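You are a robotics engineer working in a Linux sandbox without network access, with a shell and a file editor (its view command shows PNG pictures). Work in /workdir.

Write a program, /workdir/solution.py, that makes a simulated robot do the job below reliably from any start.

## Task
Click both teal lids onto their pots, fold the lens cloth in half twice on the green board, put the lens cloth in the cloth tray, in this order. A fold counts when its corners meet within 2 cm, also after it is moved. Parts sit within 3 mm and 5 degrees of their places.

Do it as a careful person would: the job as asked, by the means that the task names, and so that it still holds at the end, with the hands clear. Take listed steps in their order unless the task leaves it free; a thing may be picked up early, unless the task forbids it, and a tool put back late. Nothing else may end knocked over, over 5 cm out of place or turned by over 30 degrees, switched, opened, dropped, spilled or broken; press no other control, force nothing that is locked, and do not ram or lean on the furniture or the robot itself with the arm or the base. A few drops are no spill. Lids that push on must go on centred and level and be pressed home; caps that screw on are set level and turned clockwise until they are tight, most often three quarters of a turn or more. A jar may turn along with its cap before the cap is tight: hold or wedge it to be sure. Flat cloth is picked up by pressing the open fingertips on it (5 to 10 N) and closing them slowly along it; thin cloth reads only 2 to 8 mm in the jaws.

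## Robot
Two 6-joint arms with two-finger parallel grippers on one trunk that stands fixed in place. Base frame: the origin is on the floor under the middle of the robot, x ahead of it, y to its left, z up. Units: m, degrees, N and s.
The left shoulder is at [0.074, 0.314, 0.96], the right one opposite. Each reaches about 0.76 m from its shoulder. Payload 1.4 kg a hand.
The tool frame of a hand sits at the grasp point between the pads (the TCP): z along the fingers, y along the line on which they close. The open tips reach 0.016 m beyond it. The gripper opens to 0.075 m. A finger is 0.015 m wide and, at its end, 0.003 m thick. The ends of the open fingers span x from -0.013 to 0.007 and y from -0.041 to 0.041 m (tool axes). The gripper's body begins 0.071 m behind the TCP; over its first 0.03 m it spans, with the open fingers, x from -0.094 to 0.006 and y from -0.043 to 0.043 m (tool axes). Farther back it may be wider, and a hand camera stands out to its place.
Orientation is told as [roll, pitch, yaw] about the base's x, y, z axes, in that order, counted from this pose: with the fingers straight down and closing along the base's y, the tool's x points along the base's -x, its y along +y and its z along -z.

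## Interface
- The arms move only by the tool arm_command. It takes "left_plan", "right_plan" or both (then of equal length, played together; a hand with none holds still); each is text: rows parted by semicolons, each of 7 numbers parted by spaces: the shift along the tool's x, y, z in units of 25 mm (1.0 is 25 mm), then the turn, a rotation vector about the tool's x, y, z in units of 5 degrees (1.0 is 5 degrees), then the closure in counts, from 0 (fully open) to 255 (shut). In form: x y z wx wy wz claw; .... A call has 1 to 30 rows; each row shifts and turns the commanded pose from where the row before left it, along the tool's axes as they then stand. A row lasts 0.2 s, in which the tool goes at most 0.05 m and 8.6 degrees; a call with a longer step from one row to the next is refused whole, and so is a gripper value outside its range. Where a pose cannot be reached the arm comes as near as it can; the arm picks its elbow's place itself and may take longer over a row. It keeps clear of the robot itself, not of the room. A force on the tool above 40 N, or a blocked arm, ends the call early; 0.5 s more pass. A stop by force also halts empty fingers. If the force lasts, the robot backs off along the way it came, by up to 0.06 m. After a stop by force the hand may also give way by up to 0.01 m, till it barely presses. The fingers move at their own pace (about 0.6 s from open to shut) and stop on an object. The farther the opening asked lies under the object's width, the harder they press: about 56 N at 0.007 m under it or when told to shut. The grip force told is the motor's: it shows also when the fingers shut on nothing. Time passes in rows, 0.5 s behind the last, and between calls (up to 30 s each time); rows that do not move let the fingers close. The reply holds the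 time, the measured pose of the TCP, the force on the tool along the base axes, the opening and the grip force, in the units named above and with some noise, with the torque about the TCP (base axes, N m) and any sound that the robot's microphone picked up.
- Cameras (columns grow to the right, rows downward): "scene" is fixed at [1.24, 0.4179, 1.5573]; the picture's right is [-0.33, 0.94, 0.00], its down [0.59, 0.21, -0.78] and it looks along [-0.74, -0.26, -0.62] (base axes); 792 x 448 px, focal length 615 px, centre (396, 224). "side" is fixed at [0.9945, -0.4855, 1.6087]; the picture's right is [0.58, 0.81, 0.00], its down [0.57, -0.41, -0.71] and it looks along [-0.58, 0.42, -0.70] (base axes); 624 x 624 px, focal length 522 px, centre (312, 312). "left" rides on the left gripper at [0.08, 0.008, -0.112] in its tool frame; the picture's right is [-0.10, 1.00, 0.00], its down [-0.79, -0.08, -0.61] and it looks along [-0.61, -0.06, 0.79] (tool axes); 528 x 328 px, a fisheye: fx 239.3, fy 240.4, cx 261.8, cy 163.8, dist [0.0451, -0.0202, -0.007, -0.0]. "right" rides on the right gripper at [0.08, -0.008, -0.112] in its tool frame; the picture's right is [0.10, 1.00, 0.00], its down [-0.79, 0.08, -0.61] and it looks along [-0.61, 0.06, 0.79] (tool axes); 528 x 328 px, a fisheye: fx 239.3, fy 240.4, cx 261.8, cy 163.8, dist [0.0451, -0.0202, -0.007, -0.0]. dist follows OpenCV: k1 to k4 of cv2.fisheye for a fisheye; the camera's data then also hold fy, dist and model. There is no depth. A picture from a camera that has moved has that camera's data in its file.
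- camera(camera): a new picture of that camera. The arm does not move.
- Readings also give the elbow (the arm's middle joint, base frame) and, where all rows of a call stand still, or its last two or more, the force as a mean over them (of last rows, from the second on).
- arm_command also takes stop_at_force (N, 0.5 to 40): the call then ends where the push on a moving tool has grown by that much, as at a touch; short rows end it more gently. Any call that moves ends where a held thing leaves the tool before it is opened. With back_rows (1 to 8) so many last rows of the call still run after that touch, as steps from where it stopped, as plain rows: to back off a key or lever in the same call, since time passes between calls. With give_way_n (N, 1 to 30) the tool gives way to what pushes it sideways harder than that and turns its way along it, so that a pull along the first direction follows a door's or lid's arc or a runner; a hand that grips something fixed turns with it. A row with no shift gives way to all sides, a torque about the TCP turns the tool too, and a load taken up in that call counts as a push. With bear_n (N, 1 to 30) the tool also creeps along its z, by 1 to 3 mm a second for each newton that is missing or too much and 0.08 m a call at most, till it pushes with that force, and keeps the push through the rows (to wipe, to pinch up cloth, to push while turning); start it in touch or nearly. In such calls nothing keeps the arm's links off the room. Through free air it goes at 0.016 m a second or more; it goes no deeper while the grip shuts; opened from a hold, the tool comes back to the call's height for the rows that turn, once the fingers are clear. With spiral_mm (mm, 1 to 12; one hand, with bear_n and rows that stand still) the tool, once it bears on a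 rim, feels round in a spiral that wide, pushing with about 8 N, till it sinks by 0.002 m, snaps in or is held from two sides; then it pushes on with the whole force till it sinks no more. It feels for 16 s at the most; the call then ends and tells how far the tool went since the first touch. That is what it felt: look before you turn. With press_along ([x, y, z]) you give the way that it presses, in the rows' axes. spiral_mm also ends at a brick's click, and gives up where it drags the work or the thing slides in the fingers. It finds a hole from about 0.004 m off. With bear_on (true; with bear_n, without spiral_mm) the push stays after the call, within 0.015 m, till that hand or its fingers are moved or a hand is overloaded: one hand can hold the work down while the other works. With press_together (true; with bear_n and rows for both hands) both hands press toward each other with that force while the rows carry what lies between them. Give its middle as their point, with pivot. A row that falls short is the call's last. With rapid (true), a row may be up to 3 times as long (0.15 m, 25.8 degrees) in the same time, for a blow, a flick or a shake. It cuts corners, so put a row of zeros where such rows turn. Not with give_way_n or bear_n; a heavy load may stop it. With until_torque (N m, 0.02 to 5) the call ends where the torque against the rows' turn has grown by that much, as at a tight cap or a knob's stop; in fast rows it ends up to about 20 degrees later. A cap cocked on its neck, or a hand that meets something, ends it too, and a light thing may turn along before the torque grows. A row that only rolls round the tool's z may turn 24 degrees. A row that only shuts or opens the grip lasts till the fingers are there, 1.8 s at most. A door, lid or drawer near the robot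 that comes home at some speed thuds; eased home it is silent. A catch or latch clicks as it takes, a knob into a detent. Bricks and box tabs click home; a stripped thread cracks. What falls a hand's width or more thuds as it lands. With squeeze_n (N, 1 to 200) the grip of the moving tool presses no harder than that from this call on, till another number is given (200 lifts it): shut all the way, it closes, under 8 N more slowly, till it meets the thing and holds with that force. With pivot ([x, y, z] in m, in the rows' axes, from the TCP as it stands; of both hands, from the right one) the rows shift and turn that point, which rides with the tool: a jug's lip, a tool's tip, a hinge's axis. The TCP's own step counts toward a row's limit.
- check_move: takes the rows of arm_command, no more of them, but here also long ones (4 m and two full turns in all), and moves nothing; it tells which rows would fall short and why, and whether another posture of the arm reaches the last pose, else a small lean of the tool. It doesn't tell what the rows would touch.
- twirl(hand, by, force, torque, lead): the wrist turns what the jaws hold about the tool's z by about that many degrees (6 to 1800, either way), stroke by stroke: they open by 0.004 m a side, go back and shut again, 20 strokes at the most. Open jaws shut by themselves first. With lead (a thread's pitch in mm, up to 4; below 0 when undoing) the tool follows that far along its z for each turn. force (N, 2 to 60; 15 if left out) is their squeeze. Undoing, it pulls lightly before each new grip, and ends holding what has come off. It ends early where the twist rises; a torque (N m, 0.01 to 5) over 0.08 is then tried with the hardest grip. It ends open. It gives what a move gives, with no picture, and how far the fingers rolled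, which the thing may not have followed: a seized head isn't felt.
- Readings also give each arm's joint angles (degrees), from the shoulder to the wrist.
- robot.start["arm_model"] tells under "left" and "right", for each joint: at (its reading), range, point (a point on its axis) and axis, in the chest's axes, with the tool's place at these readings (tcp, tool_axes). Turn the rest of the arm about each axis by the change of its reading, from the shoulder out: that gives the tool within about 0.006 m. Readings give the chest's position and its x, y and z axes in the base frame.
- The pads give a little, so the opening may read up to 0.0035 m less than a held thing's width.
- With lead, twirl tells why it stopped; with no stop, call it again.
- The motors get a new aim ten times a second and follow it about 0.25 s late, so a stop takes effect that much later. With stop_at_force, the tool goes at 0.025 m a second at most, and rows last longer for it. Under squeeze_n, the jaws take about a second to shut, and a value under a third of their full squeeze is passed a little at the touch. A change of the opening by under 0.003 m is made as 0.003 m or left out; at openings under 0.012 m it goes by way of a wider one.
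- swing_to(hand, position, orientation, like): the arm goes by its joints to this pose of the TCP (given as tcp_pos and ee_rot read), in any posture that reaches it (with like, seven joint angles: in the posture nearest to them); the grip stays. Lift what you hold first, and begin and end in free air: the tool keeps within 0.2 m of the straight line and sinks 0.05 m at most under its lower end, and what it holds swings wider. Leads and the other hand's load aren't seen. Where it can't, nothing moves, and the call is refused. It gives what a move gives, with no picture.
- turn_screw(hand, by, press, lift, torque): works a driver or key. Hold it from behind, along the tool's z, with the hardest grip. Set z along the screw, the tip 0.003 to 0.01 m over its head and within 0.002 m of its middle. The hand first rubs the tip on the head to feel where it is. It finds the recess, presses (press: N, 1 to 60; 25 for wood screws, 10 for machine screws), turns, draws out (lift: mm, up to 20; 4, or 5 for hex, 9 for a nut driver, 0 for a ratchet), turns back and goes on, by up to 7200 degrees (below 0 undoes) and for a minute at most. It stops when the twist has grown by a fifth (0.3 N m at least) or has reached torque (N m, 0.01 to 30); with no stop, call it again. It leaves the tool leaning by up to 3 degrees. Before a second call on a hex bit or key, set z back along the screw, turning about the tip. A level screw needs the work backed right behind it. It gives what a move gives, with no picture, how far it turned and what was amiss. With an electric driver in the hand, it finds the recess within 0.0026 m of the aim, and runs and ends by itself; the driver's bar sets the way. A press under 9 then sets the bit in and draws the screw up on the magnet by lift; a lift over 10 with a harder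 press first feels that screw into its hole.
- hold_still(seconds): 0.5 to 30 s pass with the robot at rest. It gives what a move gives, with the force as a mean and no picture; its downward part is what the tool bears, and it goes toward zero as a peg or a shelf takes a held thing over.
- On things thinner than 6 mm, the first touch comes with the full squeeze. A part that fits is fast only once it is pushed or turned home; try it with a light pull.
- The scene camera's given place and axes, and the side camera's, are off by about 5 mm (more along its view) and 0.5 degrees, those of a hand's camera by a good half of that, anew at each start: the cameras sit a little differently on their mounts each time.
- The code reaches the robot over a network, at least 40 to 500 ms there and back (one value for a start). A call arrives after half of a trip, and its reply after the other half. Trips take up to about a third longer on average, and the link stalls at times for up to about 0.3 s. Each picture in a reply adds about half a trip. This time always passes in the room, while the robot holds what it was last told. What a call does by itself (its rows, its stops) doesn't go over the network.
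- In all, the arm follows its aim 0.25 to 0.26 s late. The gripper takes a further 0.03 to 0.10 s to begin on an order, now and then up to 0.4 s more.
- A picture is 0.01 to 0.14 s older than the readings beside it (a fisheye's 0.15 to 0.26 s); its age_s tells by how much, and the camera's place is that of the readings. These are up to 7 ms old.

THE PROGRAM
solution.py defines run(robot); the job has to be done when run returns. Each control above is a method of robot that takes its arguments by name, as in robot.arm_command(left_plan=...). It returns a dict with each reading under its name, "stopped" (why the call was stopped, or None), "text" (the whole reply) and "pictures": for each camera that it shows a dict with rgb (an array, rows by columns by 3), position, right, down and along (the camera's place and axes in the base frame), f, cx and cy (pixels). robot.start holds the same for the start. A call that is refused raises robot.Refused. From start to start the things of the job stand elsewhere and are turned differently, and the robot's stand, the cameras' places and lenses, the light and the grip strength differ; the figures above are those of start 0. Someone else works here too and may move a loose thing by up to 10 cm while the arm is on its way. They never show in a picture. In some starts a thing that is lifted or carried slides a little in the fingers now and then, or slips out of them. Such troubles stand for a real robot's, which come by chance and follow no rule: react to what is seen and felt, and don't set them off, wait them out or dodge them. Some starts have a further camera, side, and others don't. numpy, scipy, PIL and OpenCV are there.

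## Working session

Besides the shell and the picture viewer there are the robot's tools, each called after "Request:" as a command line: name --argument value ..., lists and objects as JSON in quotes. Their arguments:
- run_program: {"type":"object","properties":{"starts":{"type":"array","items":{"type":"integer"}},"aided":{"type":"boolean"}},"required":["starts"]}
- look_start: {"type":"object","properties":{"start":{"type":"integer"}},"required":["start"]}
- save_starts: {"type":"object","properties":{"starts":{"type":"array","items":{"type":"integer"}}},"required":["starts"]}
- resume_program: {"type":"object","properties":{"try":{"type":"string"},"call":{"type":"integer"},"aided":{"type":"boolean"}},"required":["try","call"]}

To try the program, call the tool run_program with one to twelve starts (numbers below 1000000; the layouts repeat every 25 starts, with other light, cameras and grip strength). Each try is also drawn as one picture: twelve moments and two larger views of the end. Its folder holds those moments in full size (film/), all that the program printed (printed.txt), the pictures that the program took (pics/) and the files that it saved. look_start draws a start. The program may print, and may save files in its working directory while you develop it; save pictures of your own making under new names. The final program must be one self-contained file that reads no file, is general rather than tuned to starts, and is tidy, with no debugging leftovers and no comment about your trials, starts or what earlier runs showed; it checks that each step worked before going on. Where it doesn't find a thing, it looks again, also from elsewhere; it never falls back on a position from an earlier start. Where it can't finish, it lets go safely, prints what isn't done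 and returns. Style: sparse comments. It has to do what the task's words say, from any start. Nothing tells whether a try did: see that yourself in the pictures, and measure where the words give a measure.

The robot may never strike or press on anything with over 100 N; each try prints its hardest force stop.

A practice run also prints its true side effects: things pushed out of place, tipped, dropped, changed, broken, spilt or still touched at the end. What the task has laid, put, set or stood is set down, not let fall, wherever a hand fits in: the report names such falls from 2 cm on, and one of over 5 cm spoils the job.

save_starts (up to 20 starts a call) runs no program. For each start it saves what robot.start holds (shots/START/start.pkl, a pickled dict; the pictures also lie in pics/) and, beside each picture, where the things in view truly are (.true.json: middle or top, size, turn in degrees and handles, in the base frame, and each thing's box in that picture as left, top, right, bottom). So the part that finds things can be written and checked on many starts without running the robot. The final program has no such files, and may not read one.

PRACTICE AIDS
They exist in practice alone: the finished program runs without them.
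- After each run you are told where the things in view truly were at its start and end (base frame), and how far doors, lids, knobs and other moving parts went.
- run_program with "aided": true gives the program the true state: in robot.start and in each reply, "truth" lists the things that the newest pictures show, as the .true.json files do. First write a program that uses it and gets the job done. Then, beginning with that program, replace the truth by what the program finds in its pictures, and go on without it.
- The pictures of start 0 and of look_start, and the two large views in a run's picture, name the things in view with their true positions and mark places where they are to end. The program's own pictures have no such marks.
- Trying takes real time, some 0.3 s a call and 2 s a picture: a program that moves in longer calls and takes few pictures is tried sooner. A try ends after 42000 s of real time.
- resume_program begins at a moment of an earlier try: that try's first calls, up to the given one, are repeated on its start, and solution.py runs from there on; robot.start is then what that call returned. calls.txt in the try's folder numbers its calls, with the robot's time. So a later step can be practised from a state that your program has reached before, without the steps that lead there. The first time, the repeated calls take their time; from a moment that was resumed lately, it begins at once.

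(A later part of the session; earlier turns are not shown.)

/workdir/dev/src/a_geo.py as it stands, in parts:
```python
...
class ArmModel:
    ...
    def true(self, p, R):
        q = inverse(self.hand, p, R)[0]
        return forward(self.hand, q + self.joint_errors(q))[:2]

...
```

View /workdir/dev/s1.png

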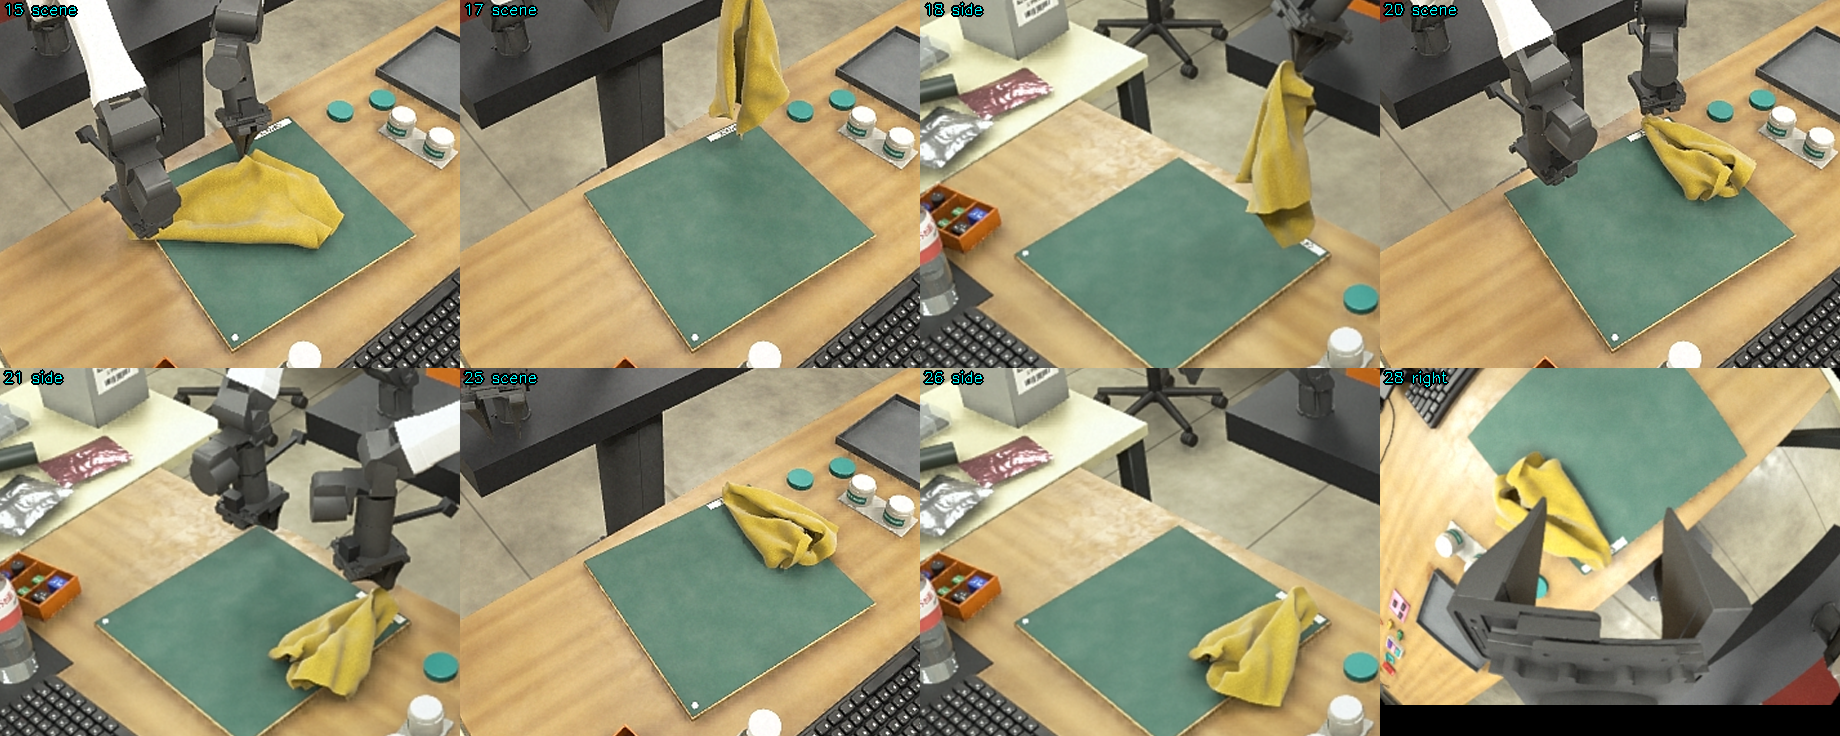

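```bash
cd /workdir; ls; ls runs dev dev/src; wc -l dev/src/*; cat dev/src/a_geo.py
```

```text
__pycache__
dev
pics
runs
shots
solution.py
start0
dev:
build.sh
c1.png
c2.png
cal
cal.pkl
cal1.py
cal2.py
col1.py
crops.py
dl.py
s1.png
s2.png
sheet.py
show.py
src
t1.py
t2.py
t3.py
t4.py
truths.py

dev/src:
a_geo.py
b_robot.py
base0.py
cam0.py
dbg.py
e_a.py
e_b.py
e_c.py
e_cal.py
e_cal2.py
e_d.py
x_util.py

runs:
003_start0
004_start0
004_start25
004_start5
005_start0
005_start17
005_start2
006_start0
007_start0
008_start0
008_start17
008_start2
008_start23
009_start17
010_start17
  310 dev/src/a_geo.py
  229 dev/src/b_robot.py
   81 dev/src/base0.py
   28 dev/src/cam0.py
   44 dev/src/dbg.py
   10 dev/src/e_a.py
    7 dev/src/e_b.py
   17 dev/src/e_c.py
   17 dev/src/e_cal.py
    9 dev/src/e_cal2.py
    8 dev/src/e_d.py
   71 dev/src/x_util.py
  831 total
"""Click both lids onto their pots, spread and fold the lens cloth twice, and lay it in its tray."""
import cv2
import numpy as np
from scipy import ndimage
from scipy.optimize import least_squares
from scipy.spatial.transform import Rotation

HANDS = ("left", "right")
OTHER = {"left": "right", "right": "left"}

# Sizes of the bench and of the things on it, in metres.
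TABLE_Z = 0.750
BOARD_Z = 0.762
BOARD_HALF = np.array([0.17, 0.18])

# The arm's geometry; the fingertips are given in the tool frame.
BASE = {"left": np.array([0.06, 0.3, 0.96]), "right": np.array([0.06, -0.3, 0.96])}
SHOULDER, UPPER_ARM, FOREARM, WRIST, ELBOW_ZERO = 0.02, 0.264, 0.2522, 0.074, 13.77
TOOL = np.array([0.044, 0.0, 0.1667])
TIP = np.array([-0.003, 0.0, 0.016])
FULL_WIDTH = 0.075

UP = np.array([0.0, 0.0, 1.0])
DOWN = np.diag([-1.0, 1.0, -1.0])


class Trouble(Exception):
    """A step could not be done."""


# ---------------------------------------------------------------- geometry

def vec(*values):
    return np.array(values, float)


def norm(v):
    return np.linalg.norm(v, axis=-1)


def unit(v):
    v = np.asarray(v, float)
    return v / (norm(v)[..., None] + 1e-12)


def at(xy, z):
    return vec(xy[0], xy[1], z)


def across(v):
    return vec(-v[1], v[0])


def bearing(v):
    return np.degrees(np.arctan2(v[1], v[0]))


def toward(degrees):
    return vec(np.cos(np.radians(degrees)), np.sin(np.radians(degrees)))


def wrap(degrees, period=360):
    return (degrees + period / 2) % period - period / 2


def rot_exp(v):
    return Rotation.from_rotvec(v).as_matrix()


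def rot_log(R):
    return Rotation.from_matrix(R).as_rotvec()


def rot_x(degrees):
    c, s = toward(degrees)
    return np.array([[1, 0, 0], [0, c, -s], [0, s, c]])


def rot_y(degrees):
    c, s = toward(degrees)
    return np.array([[c, 0, s], [0, 1, 0], [-s, 0, c]])


def rot_z(degrees):
    c, s = toward(degrees)
    return np.array([[c, -s, 0], [s, c, 0], [0, 0, 1]])


def nearest_rotation(M):
    u, _, v = np.linalg.svd(np.asarray(M, float))
    return u @ v


def aim(yaw, tilt=0.0):
    """Tool axes with level jaws, the fingers leaning by tilt from straight down toward yaw."""
    return rot_z(yaw) @ rot_y(-tilt) @ DOWN


def heading(hand, p):
    return bearing(np.asarray(p)[:2] - BASE[hand][:2])


def forward(hand, q):
    """TCP pose for the joints (heading, shoulder, elbow, pitch, side, roll), and the links' ends."""
    joints = [vec(SHOULDER, 0, 0)]
    for length, angle in ((UPPER_ARM, q[1]), (FOREARM, q[1] + q[2] - ELBOW_ZERO), (WRIST, q[1] + q[2] + q[3])):
        c, s = toward(angle)
        joints.append(joints[-1] + length * vec(s, 0, c))
    turn = rot_z(q[0])
    joints = BASE[hand] + np.array(joints) @ turn.T
    R = turn @ rot_y(q[1] + q[2] + q[3] - 180) @ rot_x(q[4]) @ rot_z(-q[5]) @ DOWN
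    return joints[-1] + R @ TOOL, R, joints


def inverse(hand, p, R):
    """Joints for a TCP pose, and how much farther the arm could stretch."""
    w = p - R @ TOOL - BASE[hand]
    turn = np.arctan2(w[1], w[0])
    out, side = vec(np.cos(turn), np.sin(turn), 0), vec(-np.sin(turn), np.cos(turn), 0)
    pitch = np.arctan2(R[:, 2] @ out, R[2, 2]) % (2 * np.pi)
    lean = np.arcsin(np.clip(R[:, 2] @ side, -1, 1))
    r, u = w @ out - SHOULDER - WRIST * np.sin(pitch), w[2] - WRIST * np.cos(pitch)
    span = np.hypot(r, u)
    bend = np.arccos(np.clip((span ** 2 - UPPER_ARM ** 2 - FOREARM ** 2) / (2 * UPPER_ARM * FOREARM), -1, 1))
    shoulder = np.arctan2(r, u) - np.arctan2(FOREARM * np.sin(bend), UPPER_ARM + FOREARM * np.cos(bend))
    axis = UP * np.sin(pitch) - out * np.cos(pitch)
    roll = np.arctan2(R[:, 1] @ axis, -R[:, 0] @ axis)
    q = np.degrees([turn, shoulder, bend, pitch - shoulder - bend, lean, roll])
    return q + vec(0, 0, ELBOW_ZERO, -ELBOW_ZERO, 0, 0), UPPER_ARM + FOREARM - span


def leeway(hand, p, R):
    """Least distance from a limit of the arm, in degrees or millimetres; below 0 is out of reach."""
    q, slack = inverse(hand, p, R)
    return min(slack * 1000 - 7, 112 - q[1], 168 - q[2], 84 - abs(q[3]), 82 - abs(q[4]), 110 - abs(q[5]))


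def between(a, b, t):
    return a[0] + (b[0] - a[0]) * t, a[1] @ rot_exp(rot_log(a[1].T @ b[1]) * t)


def rows_needed(a, b, step, turn):
    angle = np.degrees(norm(rot_log(a[1].T @ b[1])))
    return max(1, int(np.ceil(max(norm(b[0] - a[0]) / step, angle / turn))))


class ArmModel:
    """Maps what the motors read to where the hand and its camera truly are."""

    # Joint offsets (degrees), sag (degrees a metre of lever), camera shift (mm), camera turn (degrees).
    USUAL = vec(0, 0, 0, 0, 0, 0, 1.8, 1.5, 2.2, 0, 0, 0, 0, 0, 0)
    SPREAD = vec(1.5, 1.5, 2, 3, 3, 4, 1, 1, 1, 2.5, 2.5, 2.5, 0.25, 0.25, 0.25)

    def __init__(self, hand, start):
        self.hand = hand
        self.errors = self.USUAL.copy()
        model, picture = start["arm_model"][hand], View(start["pictures"][hand])
        p, R = np.add(model["tcp"], start["chest position"]), nearest_rotation(np.transpose(model["tool_axes"]))
        self.mount = R.T @ (picture.p - p), R.T @ picture.R

    def joint_errors(self, q):
        p, R, joints = forward(self.hand, q)
        out = toward(q[0])
        shoulder, elbow, wrist, load = (x[:2] @ out for x in (*joints[:3], p - 0.1 * R[:, 2]))
        levers = vec((elbow + load) / 2 - shoulder, load - elbow, load - wrist)
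        return self.errors[:6] + np.r_[0, self.errors[6:9] * levers, 0, 0]

    def true(self, p, R):
        q = inverse(self.hand, p, R)[0]
        return forward(self.hand, q + self.joint_errors(q))[:2]

    def read(self, p, R):
        q = inverse(self.hand, p, R)[0]
        return forward(self.hand, q - self.joint_errors(q))[:2]

    def camera_mount(self):
        return self.mount[0] + self.errors[9:12] / 1000, rot_exp(np.radians(self.errors[12:])) @ self.mount[1]

    def true_tool(self, camera_p, camera_R):
        R = camera_R @ self.mount[1].T
        return self.true(camera_p - R @ self.mount[0], R)

    def true_camera(self, camera_p, camera_R):
        p, R = self.true_tool(camera_p, camera_R)
        shift, turn = self.camera_mount()
        return p + R @ shift, R @ turn


# ---------------------------------------------------------------- pictures

class View:
    """A picture with its camera."""

    def __init__(self, picture):
        self.rgb = np.ascontiguousarray(picture["rgb"])
        self.height, self.width = self.rgb.shape[:2]
        self.p = np.array(picture["position"], float)
        self.R = nearest_rotation(np.transpose([picture["right"], picture["down"], picture["along"]]))
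        self.told = self.p, self.R
        self.focal = vec(picture["f"], picture.get("fy", picture["f"]))
        self.centre = vec(picture["cx"], picture["cy"]) - 0.5
        self.fisheye = picture.get("model") == "fisheye"
        self.dist = np.array(picture.get("dist", np.zeros(4)), float)
        self.tool = None

    def bend(self, angle):
        q, k = angle * angle, self.dist
        return angle * (1 + q * (k[0] + q * (k[1] + q * (k[2] + q * k[3]))))

    def pixel(self, points):
        X = (np.asarray(points, float) - self.p) @ self.R
        if not self.fisheye:
            return X[..., :2] / np.maximum(X[..., 2:], 1e-3) * self.focal + self.centre
        r = norm(X[..., :2]) + 1e-12
        scale = self.bend(np.minimum(np.arctan2(r, X[..., 2]), 1.45)) / r
        return X[..., :2] * scale[..., None] * self.focal + self.centre

    def own_rays(self, pixels):
        m = (np.asarray(pixels, float) - self.centre) / self.focal
        if not self.fisheye:
            return unit(np.concatenate([m, np.ones_like(m[..., :1])], -1))
        r = np.minimum(norm(m), 1.35) + 1e-12
        angle = r
        for _ in range(8):
            angle = angle + r - self.bend(angle)
        return np.concatenate([unit(m) * np.sin(angle)[..., None], np.cos(angle)[..., None]], -1)

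    def rays(self, pixels):
        return self.own_rays(pixels) @ self.R.T

    def on_level(self, pixels, z):
        d = self.rays(pixels)
        return self.p + d * ((z - self.p[2]) / np.minimum(d[..., 2], -1e-3))[..., None]

    def inside(self, pixels, border=2):
        ok = np.all((pixels >= border) & (pixels <= vec(self.width, self.height) - 1 - border), -1)
        return ok & (norm((pixels - self.centre) / self.focal) < 1.08) if self.fisheye else ok

    def sample(self, image, pixels):
        pixels = np.asarray(pixels)
        return ndimage.map_coordinates(image, [pixels[..., 1], pixels[..., 0]], order=1, mode="nearest")

    def smooth(self, sigma=0.7):
        return cv2.GaussianBlur(self.rgb.astype(np.float32), (0, 0), sigma)


def hues(image):
    """Log ratios of green to red and of blue to green."""
    logs = np.log(np.asarray(image, np.float32) + 6)
    return logs[..., 1] - logs[..., 0], logs[..., 2] - logs[..., 1]


class Plan:
    """A level grid on which pictures are redrawn as seen from straight above."""

    def __init__(self, low, high, cell):
        self.low, self.cell = np.asarray(low, float), cell
        self.shape = tuple(np.ceil((np.asarray(high) - self.low) / cell).astype(int)[::-1])
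        self.xy = self.place(np.indices(self.shape)[::-1].transpose(1, 2, 0))

    def place(self, cells):
        return self.low + np.asarray(cells) * self.cell

    def index(self, xy):
        return (np.asarray(xy) - self.low) / self.cell

    def draw(self, view, image, z):
        pixels = view.pixel(np.dstack([self.xy, np.full(self.shape, z)])).astype(np.float32)
        return cv2.remap(image, pixels, None, cv2.INTER_LINEAR), view.inside(pixels)


def blobs(mask, least):
    """Connected parts of a mask with at least so many cells, the largest first."""
    count, labels, stats, _ = cv2.connectedComponentsWithStats(mask.astype(np.uint8))
    order = sorted(range(1, count), key=lambda k: -stats[k, 4])
    return [labels == k for k in order if stats[k, 4] >= least]


def outline(mask):
    return max(cv2.findContours(mask.astype(np.uint8), cv2.RETR_EXTERNAL, cv2.CHAIN_APPROX_NONE)[0], key=len)[:, 0]


def disc(radius):
    return cv2.getStructuringElement(cv2.MORPH_ELLIPSE, (2 * radius + 1, 2 * radius + 1))


def opened(mask, radius):
    return cv2.morphologyEx(mask.astype(np.uint8), cv2.MORPH_OPEN, disc(radius)) > 0


def closed(mask, radius):
    return cv2.morphologyEx(mask.astype(np.uint8), cv2.MORPH_CLOSE, disc(radius)) > 0


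def edge_points(view, mask, level, reach=4):
    """Sub-pixel outline of a mask where level falls, with the colours inside and outside of it."""
    points = outline(mask).astype(float)
    along = unit(np.roll(points, -4, 0) - np.roll(points, 4, 0))
    outward = np.c_[-along[:, 1], along[:, 0]]
    steps = np.arange(-reach, reach + 0.01, 0.25)
    profile = view.sample(level, points[:, None] + steps[:, None] * outward[:, None])
    middle = (profile[:, :4].mean(1) + profile[:, -4:].mean(1)) / 2
    i, n = np.maximum((profile < middle[:, None]).argmax(1), 1), np.arange(len(points))
    part = np.clip((profile[n, i - 1] - middle) / (profile[n, i - 1] - profile[n, i] + 1e-9), 0, 1)
    points = points + outward * (steps[i - 1] + 0.25 * part)[:, None]
    image = view.smooth()
    inner, outer = (np.stack([view.sample(image[..., k], points + s * reach * outward) for k in range(3)], -1)
                    for s in (-1, 1))
    keep = view.inside(points, reach)
    return points[keep], inner[keep], outer[keep]
```

```bash
cd /workdir; cat dev/src/b_robot.py
```

```text
# ---------------------------------------------------------------- the robot

class Arms:
    """Moves the hands through true poses and takes pictures with corrected cameras."""

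    def __init__(self, robot):
        self.robot = robot
        self.reply = robot.start
        self.models = {hand: ArmModel(hand, robot.start) for hand in HANDS}
        self.fixed = [name for name in robot.start["pictures"] if name not in HANDS]
        self.fixed_poses = {}
        self.asked = {hand: self.reading(hand) for hand in HANDS}
        self.opening = {hand: FULL_WIDTH if self.width(hand) > 0.07 else 0.0 for hand in HANDS}

    def reading(self, hand):
        turn = Rotation.from_euler("xyz", self.reply[hand + "_ee_rot"], degrees=True).as_matrix()
        return np.array(self.reply[hand + "_tcp_pos"], float), turn @ DOWN

    def pose(self, hand):
        return self.models[hand].true(*self.reading(hand))

    def aimed(self, hand):
        return self.models[hand].true(*self.asked[hand])

    def tip(self, hand):
        p, R = self.pose(hand)
        return p + R @ TIP

    def width(self, hand):
        return self.reply[hand + "_width"]

    def force(self, hand):
        return np.array(self.reply.get(hand + "_mean force", self.reply[hand + "_force"]), float)

    def correct(self, name, view):
        if name in HANDS:
            view.tool = self.models[name].true_tool(*view.told)
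            view.p, view.R = self.models[name].true_camera(*view.told)
        elif name in self.fixed_poses:
            view.p, view.R = self.fixed_poses[name]
        return view

    def look(self, name):
        return self.correct(name, View(self.robot.camera(camera=name)["pictures"][name]))

    def send(self, rows, **options):
        plans = {hand + "_plan": ";".join(
            " ".join(f"{v:.4f}" for v in np.r_[shift / 0.025, np.degrees(turn) / 5])
            + f" {round(255 * (1 - opening / FULL_WIDTH))}" for shift, turn, opening in steps)
            for hand, steps in rows.items()}
        self.reply = self.robot.arm_command(**plans, **options)
        for hand, steps in rows.items():
            self.opening[hand] = steps[-1][2]
        return self.reply["stopped"]

    def follow(self, paths, **options):
        """Play lists of (position, axes, opening), one row each; returns why it stopped, if it did."""
        now, steps = {hand: self.asked[hand] for hand in paths}, []
        for row in zip(*paths.values()):
            ends = {hand: self.models[hand].read(*goal[:2]) for hand, goal in zip(paths, row)}
            count = max(rows_needed(now[hand], ends[hand], 0.049, 8.4) for hand in paths)
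            steps += [{hand: (*between(now[hand], ends[hand], i / count), goal[2]) for hand, goal in zip(paths, row)}
                      for i in range(1, count + 1)]
            now = ends
        now = dict(self.asked)
        for first in range(0, len(steps), 30):
            rows = {hand: [] for hand in paths}
            for step in steps[first:first + 30]:
                for hand, (P, Q, opening) in step.items():
                    p, R = now[hand]
                    rows[hand].append((R.T @ (P - p), rot_log(R.T @ Q), opening))
                    now[hand] = P, Q
            stopped = self.send(rows, **options)
            if stopped:
                break
        for hand in paths:
            # The commanded pose is not told, so its estimate is drawn toward the readings.
            off = norm(now[hand][0] - self.reading(hand)[0]) + 1e-6
            trust = 1.0 if stopped or "bear_n" in options else max(0.25, 1 - 0.003 / off)
            self.asked[hand] = between(now[hand], self.reading(hand), trust)
        return stopped

    def move(self, goals, step=0.04, turn=7.5, rest=0, **options):
        """Straight legs through goals, which hold for each hand a list of (position, axes[, opening])."""
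        paths = {hand: [] for hand in goals}
        now = {hand: (*self.aimed(hand), self.opening[hand]) for hand in goals}
        for leg in zip(*goals.values()):
            count = max(rows_needed(now[hand], goal, step, turn) for hand, goal in zip(goals, leg))
            for hand, goal in zip(goals, leg):
                opening = goal[2] if len(goal) > 2 else now[hand][2]
                paths[hand] += [(*between(now[hand], goal, i / count), opening) for i in range(1, count + 1)]
                now[hand] = (goal[0], goal[1], opening)
        return self.follow({hand: path + path[-1:] * rest for hand, path in paths.items()}, **options)

    def go(self, hand, *goals, **options):
        return self.move({hand: goals}, **options)

    def settle(self, goals, within=0.001, tries=3):
        """Make up for what the soft joints leave the hands short of their poses."""
        for _ in range(tries):
            rows = {}
            for hand, goal in goals.items():
                (p, R), (P, Q) = self.reading(hand), self.models[hand].read(*goal[:2])
                shift, turn = R.T @ (P - p), rot_log(R.T @ Q)
                if within < norm(shift) < 0.03:
                    rows[hand] = [(0.85 * shift, 0.6 * turn.clip(-0.05, 0.05), self.opening[hand])]
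            if not rows or self.send(rows):
                break
        for hand in goals:
            self.asked[hand] = self.reading(hand)

    def grip(self, openings, rows=1, **options):
        """Change the openings evenly over so many rows, with the arms still."""
        still = np.zeros(3)
        stopped = self.send({hand: [(still, still, w) for w in np.linspace(self.opening[hand], width, rows + 1)[1:]]
                             for hand, width in openings.items()}, **options)
        if "bear_n" in options:
            self.asked.update({hand: self.reading(hand) for hand in openings})
        return stopped

    def swing(self, goals, rest=0):
        """Go to poses along straight lines in the joints, which keeps within their ranges."""
        joints = {hand: (inverse(hand, *self.aimed(hand))[0], inverse(hand, *goal[:2])[0])
                  for hand, goal in goals.items()}

        def sweep(count):
            return {hand: [forward(hand, a + (b - a) * t)[:2] for t in np.linspace(0, 1, count + 1)]
                    for hand, (a, b) in joints.items()}

        paths = sweep(max(rows_needed(a, b, 0.045 / 8, 7.8 / 8)
                          for path in sweep(8).values() for a, b in zip(path, path[1:])))
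        openings = {hand: goal[2] if len(goal) > 2 else self.opening[hand] for hand, goal in goals.items()}
        return self.follow({hand: [(*pose, openings[hand]) for pose in path[1:] + path[-1:] * rest]
                            for hand, path in paths.items()})

    def park(self, *hands):
        """Draw hands back beside the trunk, out of the cameras' way."""
        self.swing({hand: forward(hand, vec(25 if hand == "left" else -25, -22, 118, 58, 0, 0))[:2] for hand in hands})


# ---------------------------------------------------------------- the board and calibration

BENCH = Plan((0.2, -0.8), (0.9, 0.85), 0.003)


class Board:
    def __init__(self, centre, yaw):
        self.centre, self.yaw = np.asarray(centre, float), yaw

    def local(self, xy):
        return (np.asarray(xy)[..., :2] - self.centre) @ rot_z(self.yaw)[:2, :2]

    def place(self, local):
        return self.centre + np.asarray(local) @ rot_z(self.yaw)[:2, :2].T

    def beyond(self, xy):
        return (np.abs(self.local(xy)) - BOARD_HALF).max(-1)

    def height(self, xy):
        return np.where(self.beyond(xy) < 0, BOARD_Z, TABLE_Z)

    def misfit(self, p, rays):
        """Angles by which rays from p miss the board's edge."""
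        steep = np.maximum(-rays[:, 2], 0.05)
        reach = (p[2] - BOARD_Z) / steep
        return self.beyond(p + rays * reach[:, None]) / reach * np.sqrt(steep)


def rough_board(view):
    image, seen = BENCH.draw(view, view.smooth(), BOARD_Z)
    for part in blobs(opened((hues(image)[0] > 0.09) & seen, 4), 0.06 / BENCH.cell ** 2):
        centre, size, angle = cv2.minAreaRect(outline(part))
        if np.all(np.abs(np.array(size) * BENCH.cell - 0.35) < 0.06):
            return Board(BENCH.place(centre), wrap(angle, 90))
    return None


def board_edge(view, board):
    """Rays, in the camera's axes, to where the board's green top meets the wood."""
    image = view.smooth()
    grid = np.indices(image.shape[:2])[::-1].transpose(1, 2, 0)
    near = board.beyond(view.on_level(grid, BOARD_Z)) < 0.08
    parts = blobs(opened((hues(image)[0] > 0.08) & near, 1), 500)
    if not parts:
        return np.zeros((0, 3))
    points, inner, outer = edge_points(view, parts[0], image[..., 1] - image[..., 0])
    return view.own_rays(points[(hues(inner)[0] > 0.1) & (hues(outer)[0] < -0.09)][::3])


def calibrate(arms, board):
    """Fit the arms' and cameras' errors, and the board's place, to pictures of the board's edge."""
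    postures = ((8, 25, 80, 62, -16, -55), (4, 12, 105, 35, -12, -65), (0, 40, 62, 62, 0, 0),
                (-4, 22, 96, 35, 5, 68), (-12, 8, 95, 54, 21, 50), (0, 16, 88, 62, -4, 0))
    shots = []
    for hand in ("right", "left"):
        mirror = vec(1, 1, 1, 1, 1, 1) if hand == "right" else vec(-1, 1, 1, 1, -1, -1)
        for posture in postures:
            q = mirror * posture + vec(heading(hand, board.centre), 0, 0, 0, 0, 0)
            arms.swing({hand: forward(hand, q)[:2]}, rest=2)
            shots.append((hand, arms.look(hand)))
        arms.park(hand)
    fixed = [(name, arms.look(name)) for name in arms.fixed]
    edges = [board_edge(view, board) for _, view in shots + fixed]

    def unpack(x):
        for k, hand in enumerate(HANDS):
            arms.models[hand].errors = ArmModel.USUAL + ArmModel.SPREAD * x[3 + 15 * k:18 + 15 * k]
        for k, (name, view) in enumerate(fixed):
            shift, turn = x[33 + 6 * k:39 + 6 * k].reshape(2, 3)
            arms.fixed_poses[name] = (view.told[0] + view.told[1] @ (shift * vec(0.005, 0.005, 0.01)),
                                      rot_exp(np.radians(0.5 * turn)) @ view.told[1])
        return Board(board.centre + 0.02 * x[:2], board.yaw + 3 * x[2])

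    def misfits(x):
        fitted = unpack(x)
        views = [arms.correct(name, view) for name, view in shots + fixed]
        return [fitted.misfit(view.p, rays @ view.R.T) * view.focal[0] for view, rays in zip(views, edges)]

    def cost(x, scale):
        pixels = np.concatenate(misfits(x))
        return np.r_[0.35 * np.sign(pixels) * scale * np.sqrt(np.log1p((pixels / scale) ** 2)), x]

    x = np.zeros(33 + 6 * len(fixed))
    for scale in (12, 3, 1.2):
        x = least_squares(cost, x, args=(scale,), max_nfev=12, ftol=1e-3).x
    good = [len(m) > 30 and np.mean(np.abs(m) < 3) > 0.6 for m in misfits(x)]
    return unpack(x), all(sum(g for g, (name, _) in zip(good, shots) if name == hand) >= 5 for hand in HANDS)
```

```bash
cd /workdir; cat dev/src/dbg.py dev/src/x_util.py dev/src/e_c.py dev/src/e_d.py; cat dev/dl.py dev/show.py dev/build.sh
```

```text
import json as _json, pickle as _pickle, os as _os
class Spy:
    """Development only: logs calls and keeps the truth."""
    def __init__(s,robot):
        s.r=robot; s.start=robot.start; s.Refused=robot.Refused; s.n=0; s.f=open('log.jsonl','w'); s.truth={}; s.keep(robot.start); s.t=0; s.npic=0
    def keep(s,r):
        new={}
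        for t in r.get('truth') or []:
            if 'centre' in t: new.setdefault(t['name'],[]).append(t)
        s.truth.update(new)
    def __getattr__(s,name):
        def f(**k):
            r=getattr(s.r,name)(**k); s.n+=1; s.keep(r); s.t=r.get('time',s.t)
            d={a:b for a,b in r.items() if a not in('pictures','text','truth')}; d['n']=s.n; d['call']=name
            d['args']={a:(b if not a.endswith('_plan') else b.count(';')+1) for a,b in k.items()}
            d['truth']=[t for n in('lens cloth','teal lid','lens pad holder','green board','cloth tray') for t in s.truth.get(n,[])]
            s.f.write(_json.dumps(d,default=lambda o:np.asarray(o).tolist())+'\n'); s.f.flush()
            return r
        return f
def mm(v): return np.round(np.asarray(v)*1000).astype(int).tolist()
def cloth_truth(spy): return spy.truth['lens cloth'][0]
def say_cloth(spy,t=''):
    c=cloth_truth(spy); print(f'[{spy.n}]',t,'corners',mm(c['own_corners']),'open',c['lies_open'],'top',c['top_z'])
def say_hand(arms,h,t=''):
    r=arms.reply; print(f'[{arms.robot.n}]',t,h,'tip',mm(arms.tip(h)),'F',r.get(h+'_mean force',r[h+'_force']),'w',r[h+'_width'],r[h+'_finger_force'],r['stopped'] or '')
_shots=[]
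def snap(arms,*cams):
    for c in cams or arms.fixed:
        v=arms.look(c); _shots.append((arms.robot.n,c,v))
    _pickle.dump([(n,c,dict(v.__dict__)) for n,c,v in _shots],open('snaps.pkl','wb'))
def save_cal(arms,board,key):
    _os.makedirs('/workdir/dev/cal',exist_ok=True)
    _pickle.dump(({h:(m.errors,m.mount) for h,m in arms.models.items()},arms.fixed_poses,board.centre,board.yaw),open(f'/workdir/dev/cal/{key}.pkl','wb'))
def run_key(): return _os.path.basename(_os.getcwd()).split('start')[1].split('_')[0]
def load_cal(robot):
    st=dict(robot.start); sh=_pickle.load(open(f'/workdir/shots/{run_key()}/start.pkl','rb'))
    keep=robot.start; robot.start=sh; arms=Arms(robot); robot.start=keep
    if 'left_tcp_pos' not in keep: keep=robot.hold_still(seconds=0.5)
    arms.reply=keep; arms.asked={h:arms.reading(h) for h in HANDS}; arms.opening={h:(0.0 if keep[h+'_finger_force']>3 else min(FULL_WIDTH,arms.width(h))) for h in HANDS}
    m,arms.fixed_poses,c,y=_pickle.load(open(f'/workdir/dev/cal/{run_key()}.pkl','rb'))
    for h in HANDS: arms.models[h].errors,arms.models[h].mount=m[h]
    return arms,Board(c,y)
def tip_pose(p,R): return p-R@TIP,R
def best_aim(hand,p,yaws=None,tilts=range(0,41,5),need=3):
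    h=heading(hand,p)
    for tilt in tilts:
        for yaw in (yaws if yaws is not None else [h]):
            R=aim(yaw,tilt)
            if leeway(hand,*tip_pose(p,R))>need: return R
def pinch(arms,hand,xy,z,R,width=0.04,force=7,rows=8):
    arms.go(hand,(*tip_pose(at(xy,z+.015),R),width),rest=1)
    arms.settle({hand:tip_pose(at(xy,z+.012),R)},0.002,2); say_hand(arms,hand,'above')
    still=np.zeros(3); along=(R.T@-UP).tolist()
    arms.send({hand:[(still,still,width)]*8},bear_n=force,press_along=along); say_hand(arms,hand,'pressed')
    arms.grip({hand:0.0},rows,bear_n=force,press_along=along); say_hand(arms,hand,'shut')
def high_aim(hand,p,twist=0):
    for tilt in range(0,100,5):
        R=aim(heading(hand,p),tilt)@rot_z(twist)
        if leeway(hand,*tip_pose(p,R))>6: return R
def carry(arms,h,pts,step=.03,twist=0,**k):
    goals=[]
    for p in pts:
        p=np.array(p,float); R=high_aim(h,p,twist); goals.append(tip_pose(p,R))
    return arms.go(h,*goals,step=step,**k)
def overhead(arms,hand,target,height,prefer=None):
    """A reachable pose whose camera sees target from as straight above as it can."""
    shift,turn=arms.models[hand].camera_mount()
    now=inverse(hand,*arms.aimed(hand))[0]
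    back=-toward(heading(hand,target)); best=None
    own=unit(vec(0,-0.38,1))
    for off in np.arange(0,0.3,0.03):
        eye=np.asarray(target)+at(back*off,height); d=unit(target-eye)
        for yaw in range(-180,180,15):
            x=unit(np.cross(at(toward(yaw),0),d)); y=np.cross(d,x)
            C=np.c_[x,y,d]@np.c_[vec(1,0,0),np.cross(own,vec(1,0,0)),own].T
            R=C@turn.T; p=eye-R@shift
            if leeway(hand,p,R)>2:
                cost=off*1000+0.15*np.abs(inverse(hand,p,R)[0]-now).max()
                if best is None or cost<best[0]: best=cost,p,R,off
    return best[1:3]
def leaning(hand,p,yaw,tilt):
    h=heading(hand,p); return rot_z(h)@rot_y(-tilt)@rot_z(yaw-h)@DOWN
def held(hand,p,yaw,least=0,need=4):
    p=np.asarray(p,float)
    opts=[tip_pose(p,leaning(hand,p,yaw,t)) for t in np.arange(least,100,2.5)]
    lw=[leeway(hand,*o) for o in opts]
    for o,l in zip(opts,lw):
        if l>=need: return o
    print('unreach',hand,p,yaw,max(lw)); return opts[int(np.argmax(lw))]
def level_aim(hand,p,yaw,least=0):
    for dy in (0,10,20,30,40,50,60,70,80,90):
        y=yaw+np.clip(wrap(heading(hand,p)-yaw),-dy,dy)
        for t in np.arange(least,36,2.5):
            if min(leeway(hand,*tip_pose(p+vec(0,0,dz),aim(y,t))) for dz in(0,.03))>1: return aim(y,t)
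def pinch2(arms,hand,xy,z,yaw,width=0.04,force=7,rows=4,least=0,lift=.012):
    R=level_aim(hand,at(xy,z),yaw,least); p=at(xy,z+.014)-R@TIP
    arms.swing({hand:(*held(hand,at(xy,z+.1),bearing(R[:,1])-90,least),width)})
    arms.go(hand,(p+vec(0,0,.015),R),(p,R),rest=1,step=.03); arms.settle({hand:(p,R)},0.002,2)
    still=np.zeros(3); along=(R.T@-UP).tolist()
    arms.send({hand:[(still,still,width)]*8},bear_n=force,press_along=along); a=arms.tip(hand)
    arms.grip({hand:0.0},rows,bear_n=force,press_along=along); b=arms.tip(hand); w=arms.width(hand)
    arms.go(hand,(p+vec(0,0,lift),R),rest=1)
    print(f'[{arms.robot.n}] pinch',hand,'yaw',round(bearing(R[:,1])-90),'tilt',round(np.degrees(np.arccos(-R[2,2]))),'press',mm(a-at(xy,z)),'shut',mm(b-at(xy,z)),'w',w,arms.width(hand))
    return bearing(R[:,1])-90
def both(arms,mids,half,yaws,direction=90,step=.03,**k):
    g={h:[held(h,np.array(m,float)+at(toward(direction),0)*half*s,yaws[h]) for m in mids] for h,s in(('left',1),('right',-1))}
    return arms.move(g,step=step,**k)
def let_go(arms,hands,width=.035):
    arms.grip({h:width for h in hands},3)
    arms.move({h:[held(h,arms.tip(h)+vec(0,0,.09),bearing(arms.aimed(h)[1][:,1])-90)] for h in hands},step=.03)
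    arms.park(*hands)
def top(arms,board,h='right'):
    snap(arms); arms.swing({h:(*overhead(arms,h,at(board.place((-.02,0.0)),.76),.40),.075)},rest=2); snap(arms,h); arms.park(h)
def run(robot):
    spy=Spy(robot); arms=Arms(spy); h='right'
    board=rough_board(View(robot.start['pictures']['scene']))
    arms.park('left'); board,ok=calibrate(arms,board); save_cal(arms,board,run_key())
    c=cloth_truth(spy); snap(arms)
    arms.swing({h:overhead(arms,h,at(c['centre'],.76),.32)},rest=2); snap(arms,h)
    k=np.array(c['own_corners'][3])[:2]; inward=unit(np.array(c['centre'][:2])-k)
    xy=k+inward*.02
    y=heading(h,xy); R=best_aim(h,at(xy,.75),[y+wrap(bearing(inward)+90-y,180)],[10,15,20])
    arms.swing({h:(*tip_pose(at(xy,.87),R),0.04)})
    pinch(arms,h,xy,TABLE_Z,R)
    arms.go(h,tip_pose(at(xy,.84),R),step=.02)
    a=board.place((0.02,.15)); b=board.place((-.07,-.22))
    carry(arms,h,[at(xy+(a-xy)*.15,1.02),at(xy+(a-xy)*.4,1.2),at(a,1.2)]); spy.hold_still(seconds=1.5)
    carry(arms,h,[at(a+(b-a)*t,z) for t,z in((0,1.17),(.25,1.06),(.5,.96),(.75,.87),(1,.78))],rest=1)
    arms.grip({h:.04}); p,R=arms.aimed(h); arms.go(h,(p+vec(0,0,.1),R)); arms.park(h); snap(arms)
    arms.swing({h:overhead(arms,h,at(board.place((-.02,-.03)),.76),.34)},rest=2); snap(arms,h); say_cloth(spy)
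def run(robot):
    spy=Spy(robot); arms,board=load_cal(spy); arms.park('right')
    a,b=vec(.45,-.385),vec(.452,-.150)
    Y=dict(right=pinch2(arms,'right',a,.756,0),left=pinch2(arms,'left',b,.762,-20)); snap(arms,'scene')
    half=norm(a-b)/2+.005; y=board.centre[1]+.02; x=board.centre[0]-.15
    both(arms,[at((a+b)/2,.85),vec(x,y,1.0),vec(x,y,1.10)],half,Y,rest=5); snap(arms); say_cloth(spy); say_hand(arms,'left'); say_hand(arms,'right')
    both(arms,[vec(x+.2,y,1.10),vec(x+.2,y,1.06),vec(x+.16,y,.97),vec(x+.08,y,.88),vec(x+.02,y,.82),vec(x-.02,y,.79)],half,Y,rest=2); snap(arms); say_cloth(spy)
    let_go(arms,HANDS); top(arms,board); say_cloth(spy)
import json,glob,os,pickle,sys
for _f in os.environ.get('MODS','a_geo b_robot').split(): exec(open(f'/workdir/dev/src/{_f}.py').read())
np.set_printoptions(suppress=True,linewidth=200)
def loadpic(f):
    d=json.load(open(f[:-4]+'.json')); d['rgb']=cv2.imread(f)[...,::-1].copy(); return d
def start(s): return pickle.load(open(f'/workdir/shots/{s}/start.pkl','rb'))
def truth(s,n): return [t for t in json.load(open(f'/workdir/shots/{s}/pics/000_scene.true.json'))['things'] if t['name']==n and 'centre' in t]
def mkview(d):
    v=View.__new__(View); v.__dict__.update(d); return v
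def snaps(run): return [(n,c,mkview(d)) for n,c,d in pickle.load(open(f'/workdir/runs/{run}/snaps.pkl','rb'))]
def grid(ims,cols,out):
    h=max(i.shape[0] for i in ims); w=max(i.shape[1] for i in ims); rows=(len(ims)+cols-1)//cols
    S=np.zeros((rows*h,cols*w,3),np.uint8)
    for k,i in enumerate(ims): S[k//cols*h:k//cols*h+i.shape[0],k%cols*w:k%cols*w+i.shape[1]]=i
    cv2.imwrite(out,S[...,::-1])
def label(im,t):
    im=np.ascontiguousarray(im).copy(); cv2.putText(im,str(t),(3,14),0,0.5,(0,0,0),3); cv2.putText(im,str(t),(3,14),0,0.5,(0,255,255),1); return im
def mm(v): return np.round(np.asarray(v)*1000).astype(int).tolist()
class Replay:
    def __init__(s,run,st):
        s.start=start(st); s.files=sorted(f for f in glob.glob(f'/workdir/runs/{run}/pics/*.png') if not os.path.basename(f).startswith('000')); s.i=0
        s.last=s.start
    def camera(s,camera):
        f=s.files[s.i]; s.i+=1; assert camera in f,(camera,f); return {'pictures':{camera:loadpic(f)}}
    def arm_command(s,**k): return s.start
exec(open('dl.py').read())
# show.py run [cols] [size] : fixed cameras cropped about the board, hand cameras whole
run=sys.argv[1]; cols=int(sys.argv[2]) if len(sys.argv)>2 else 4; S=int(sys.argv[3]) if len(sys.argv)>3 else 460
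sel=sys.argv[4].split(',') if len(sys.argv)>4 else None
st=int(run.split('start')[1].split('_')[0]); c=np.array(truth(st,'green board')[0]['centre'])+vec(-.02,-.06,.1)
ims=[]
for n,cam,v in snaps(run):
    if sel and cam not in sel: continue
    if cam in HANDS: im=cv2.resize(v.rgb[:,40:-40],None,fx=S/448,fy=S/448,interpolation=cv2.INTER_CUBIC)
    else:
        u=v.pixel(c); k=S/(0.72*v.focal[0]/norm(c-v.p)); im=cv2.warpAffine(v.rgb,np.array([[k,0,S/2-k*u[0]],[0,k,S*.4-k*u[1]]]),(S,int(S*.8)),flags=cv2.INTER_CUBIC)
    ims.append(label(im,f'{n} {cam}'))
grid(ims,cols,'s1.png')
#!/bin/bash
cd /workdir/dev/src; cat "$@" > /workdir/solution.py; python3 -m py_compile /workdir/solution.py && echo built
```

View /workdir/start0/pics/000_scene.png

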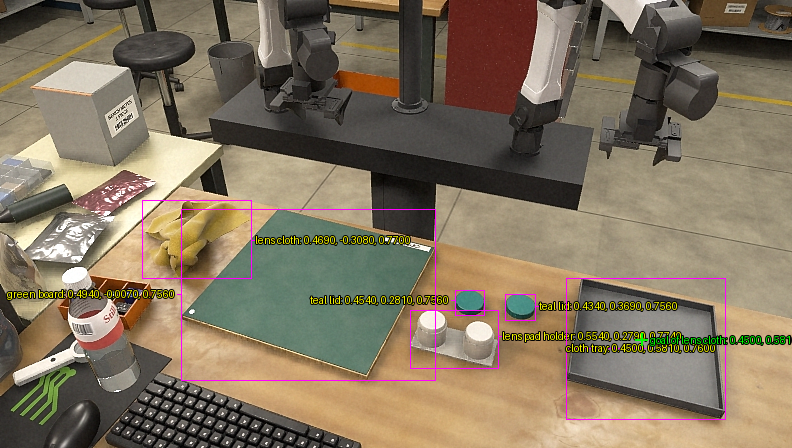

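```bash
cd /workdir; python3 -c "
import json
d=json.load(open('shots/0/pics/000_scene.true.json'))
for t in d['things']:
    if t['name'] in('lens cloth','teal lid','lens pad holder','green board','cloth tray'): print(t)
print([k for k in d if k!='things'])
"; cat runs/010_start17/printed.txt | cut -c1-400; cat runs/009_start17/printed.txt | cut -c1-400; ls runs/010_start17
```

```text
{'name': 'lens pad holder', 'centre': [0.554, 0.279, 0.774], 'size': [0.14, 0.06, 0.048], 'yaw': -89.0, 'tilt': 0, 'foot_top_z': [0.75, 0.798], 'box': [410, 310, 498, 368]}
{'name': 'teal lid', 'centre': [0.434, 0.369, 0.756], 'size': [0.052, 0.052, 0.013], 'yaw': -79.0, 'tilt': 0, 'foot_top_z': [0.75, 0.763], 'box': [505, 294, 535, 320]}
{'name': 'teal lid', 'centre': [0.454, 0.281, 0.756], 'size': [0.052, 0.052, 0.013], 'yaw': -73.0, 'tilt': 0, 'foot_top_z': [0.75, 0.763], 'box': [455, 290, 484, 315]}
{'name': 'lens cloth', 'centre': [0.469, -0.308, 0.77], 'corners': [[0.566, -0.263, 0.751], [0.36, -0.224, 0.751], [0.339, -0.34, 0.751], [0.468, -0.423, 0.751]], 'top_z': 0.808, 'own_corners': [[0.567, -0.278, 0.751], [0.519, -0.367, 0.751], [0.489, -0.356, 0.781], [0.36, -0.224, 0.751]], 'lies_open': 0.3, 'box': [142, 200, 251, 278]}
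{'name': 'green board', 'top': [0.494, -0.007, 0.762], 'size': [0.36, 0.34], 'yaw': -92.0}
{'name': 'cloth tray', 'top': [0.45, 0.581, 0.754], 'size': [0.222, 0.222], 'yaw': -89.0}
{'name': 'green board', 'centre': [0.494, -0.007, 0.756], 'size': [0.36, 0.34, 0.012], 'yaw': -92.0, 'tilt': 0, 'foot_top_z': [0.75, 0.762], 'box': [181, 209, 435, 380]}
{'name': 'cloth tray', 'centre': [0.45, 0.581, 0.76], 'size': [0.23, 0.23, 0.02], 'yaw': -89.0, 'tilt': 0, 'foot_top_z': [0.75, 0.77], 'box': [566, 278, 725, 419]}
['time_s']
[7] pinch right yaw 0 tilt 0 press [1, -1, 12] shut [2, 1, 0] w 0.0 0.0
[14] pinch left yaw -20 tilt 30 press [1, -1, 10] shut [4, -3, 9] w 0.002 0.002
[18]  corners [[464, -61, 771], [446, -35, 897], [432, -65, 1015], [422, -130, 864]] open 0.14 top 1.096
[18]  left tip [427, -61, 1079] F [-0.7, 0.57, -1.39] w 0.002 8.9 
[18]  right tip [421, -303, 1097] F [0.45, 0.15, 0.37] w 0.0 38.8 
[21]  corners [[629, -37, 763], [591, -23, 771], [485, -50, 775], [608, -109, 776]] open 0.24 top 0.822
[29]  corners [[629, -37, 764], [592, -22, 770], [486, -46, 773], [608, -109, 776]] open 0.26 top 0.821
[6] shut right tip [453, -384, 758] F [-0.47, 0.54, 7.23] w 0.0063 18.4 
[13] shut left tip [452, -152, 769] F [-1.85, 2.67, 6.8] w 0.0 39.7 
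[18]  corners [[424, -249, 835], [515, -224, 763], [447, -328, 818], [428, -312, 1091]] open 0.16 top 1.1
[18]  left tip [424, -62, 1084] F [-0.51, 0.46, -0.61] w 0.0 40.7 
[18]  right tip [424, -307, 1090] F [-0.28, -0.12, -0.63] w 0.0018 52.4 
[21]  corners [[587, -246, 770], [515, -224, 763], [497, -366, 766], [366, -317, 781]] open 0.28 top 0.803
[29]  corners [[587, -246, 771], [515, -224, 763], [498, -366, 765], [349, -335, 761]] open 0.3 top 0.802
calls.txt
film
film.png
log.jsonl
pics
printed.txt
snaps.pkl
solution.py
```

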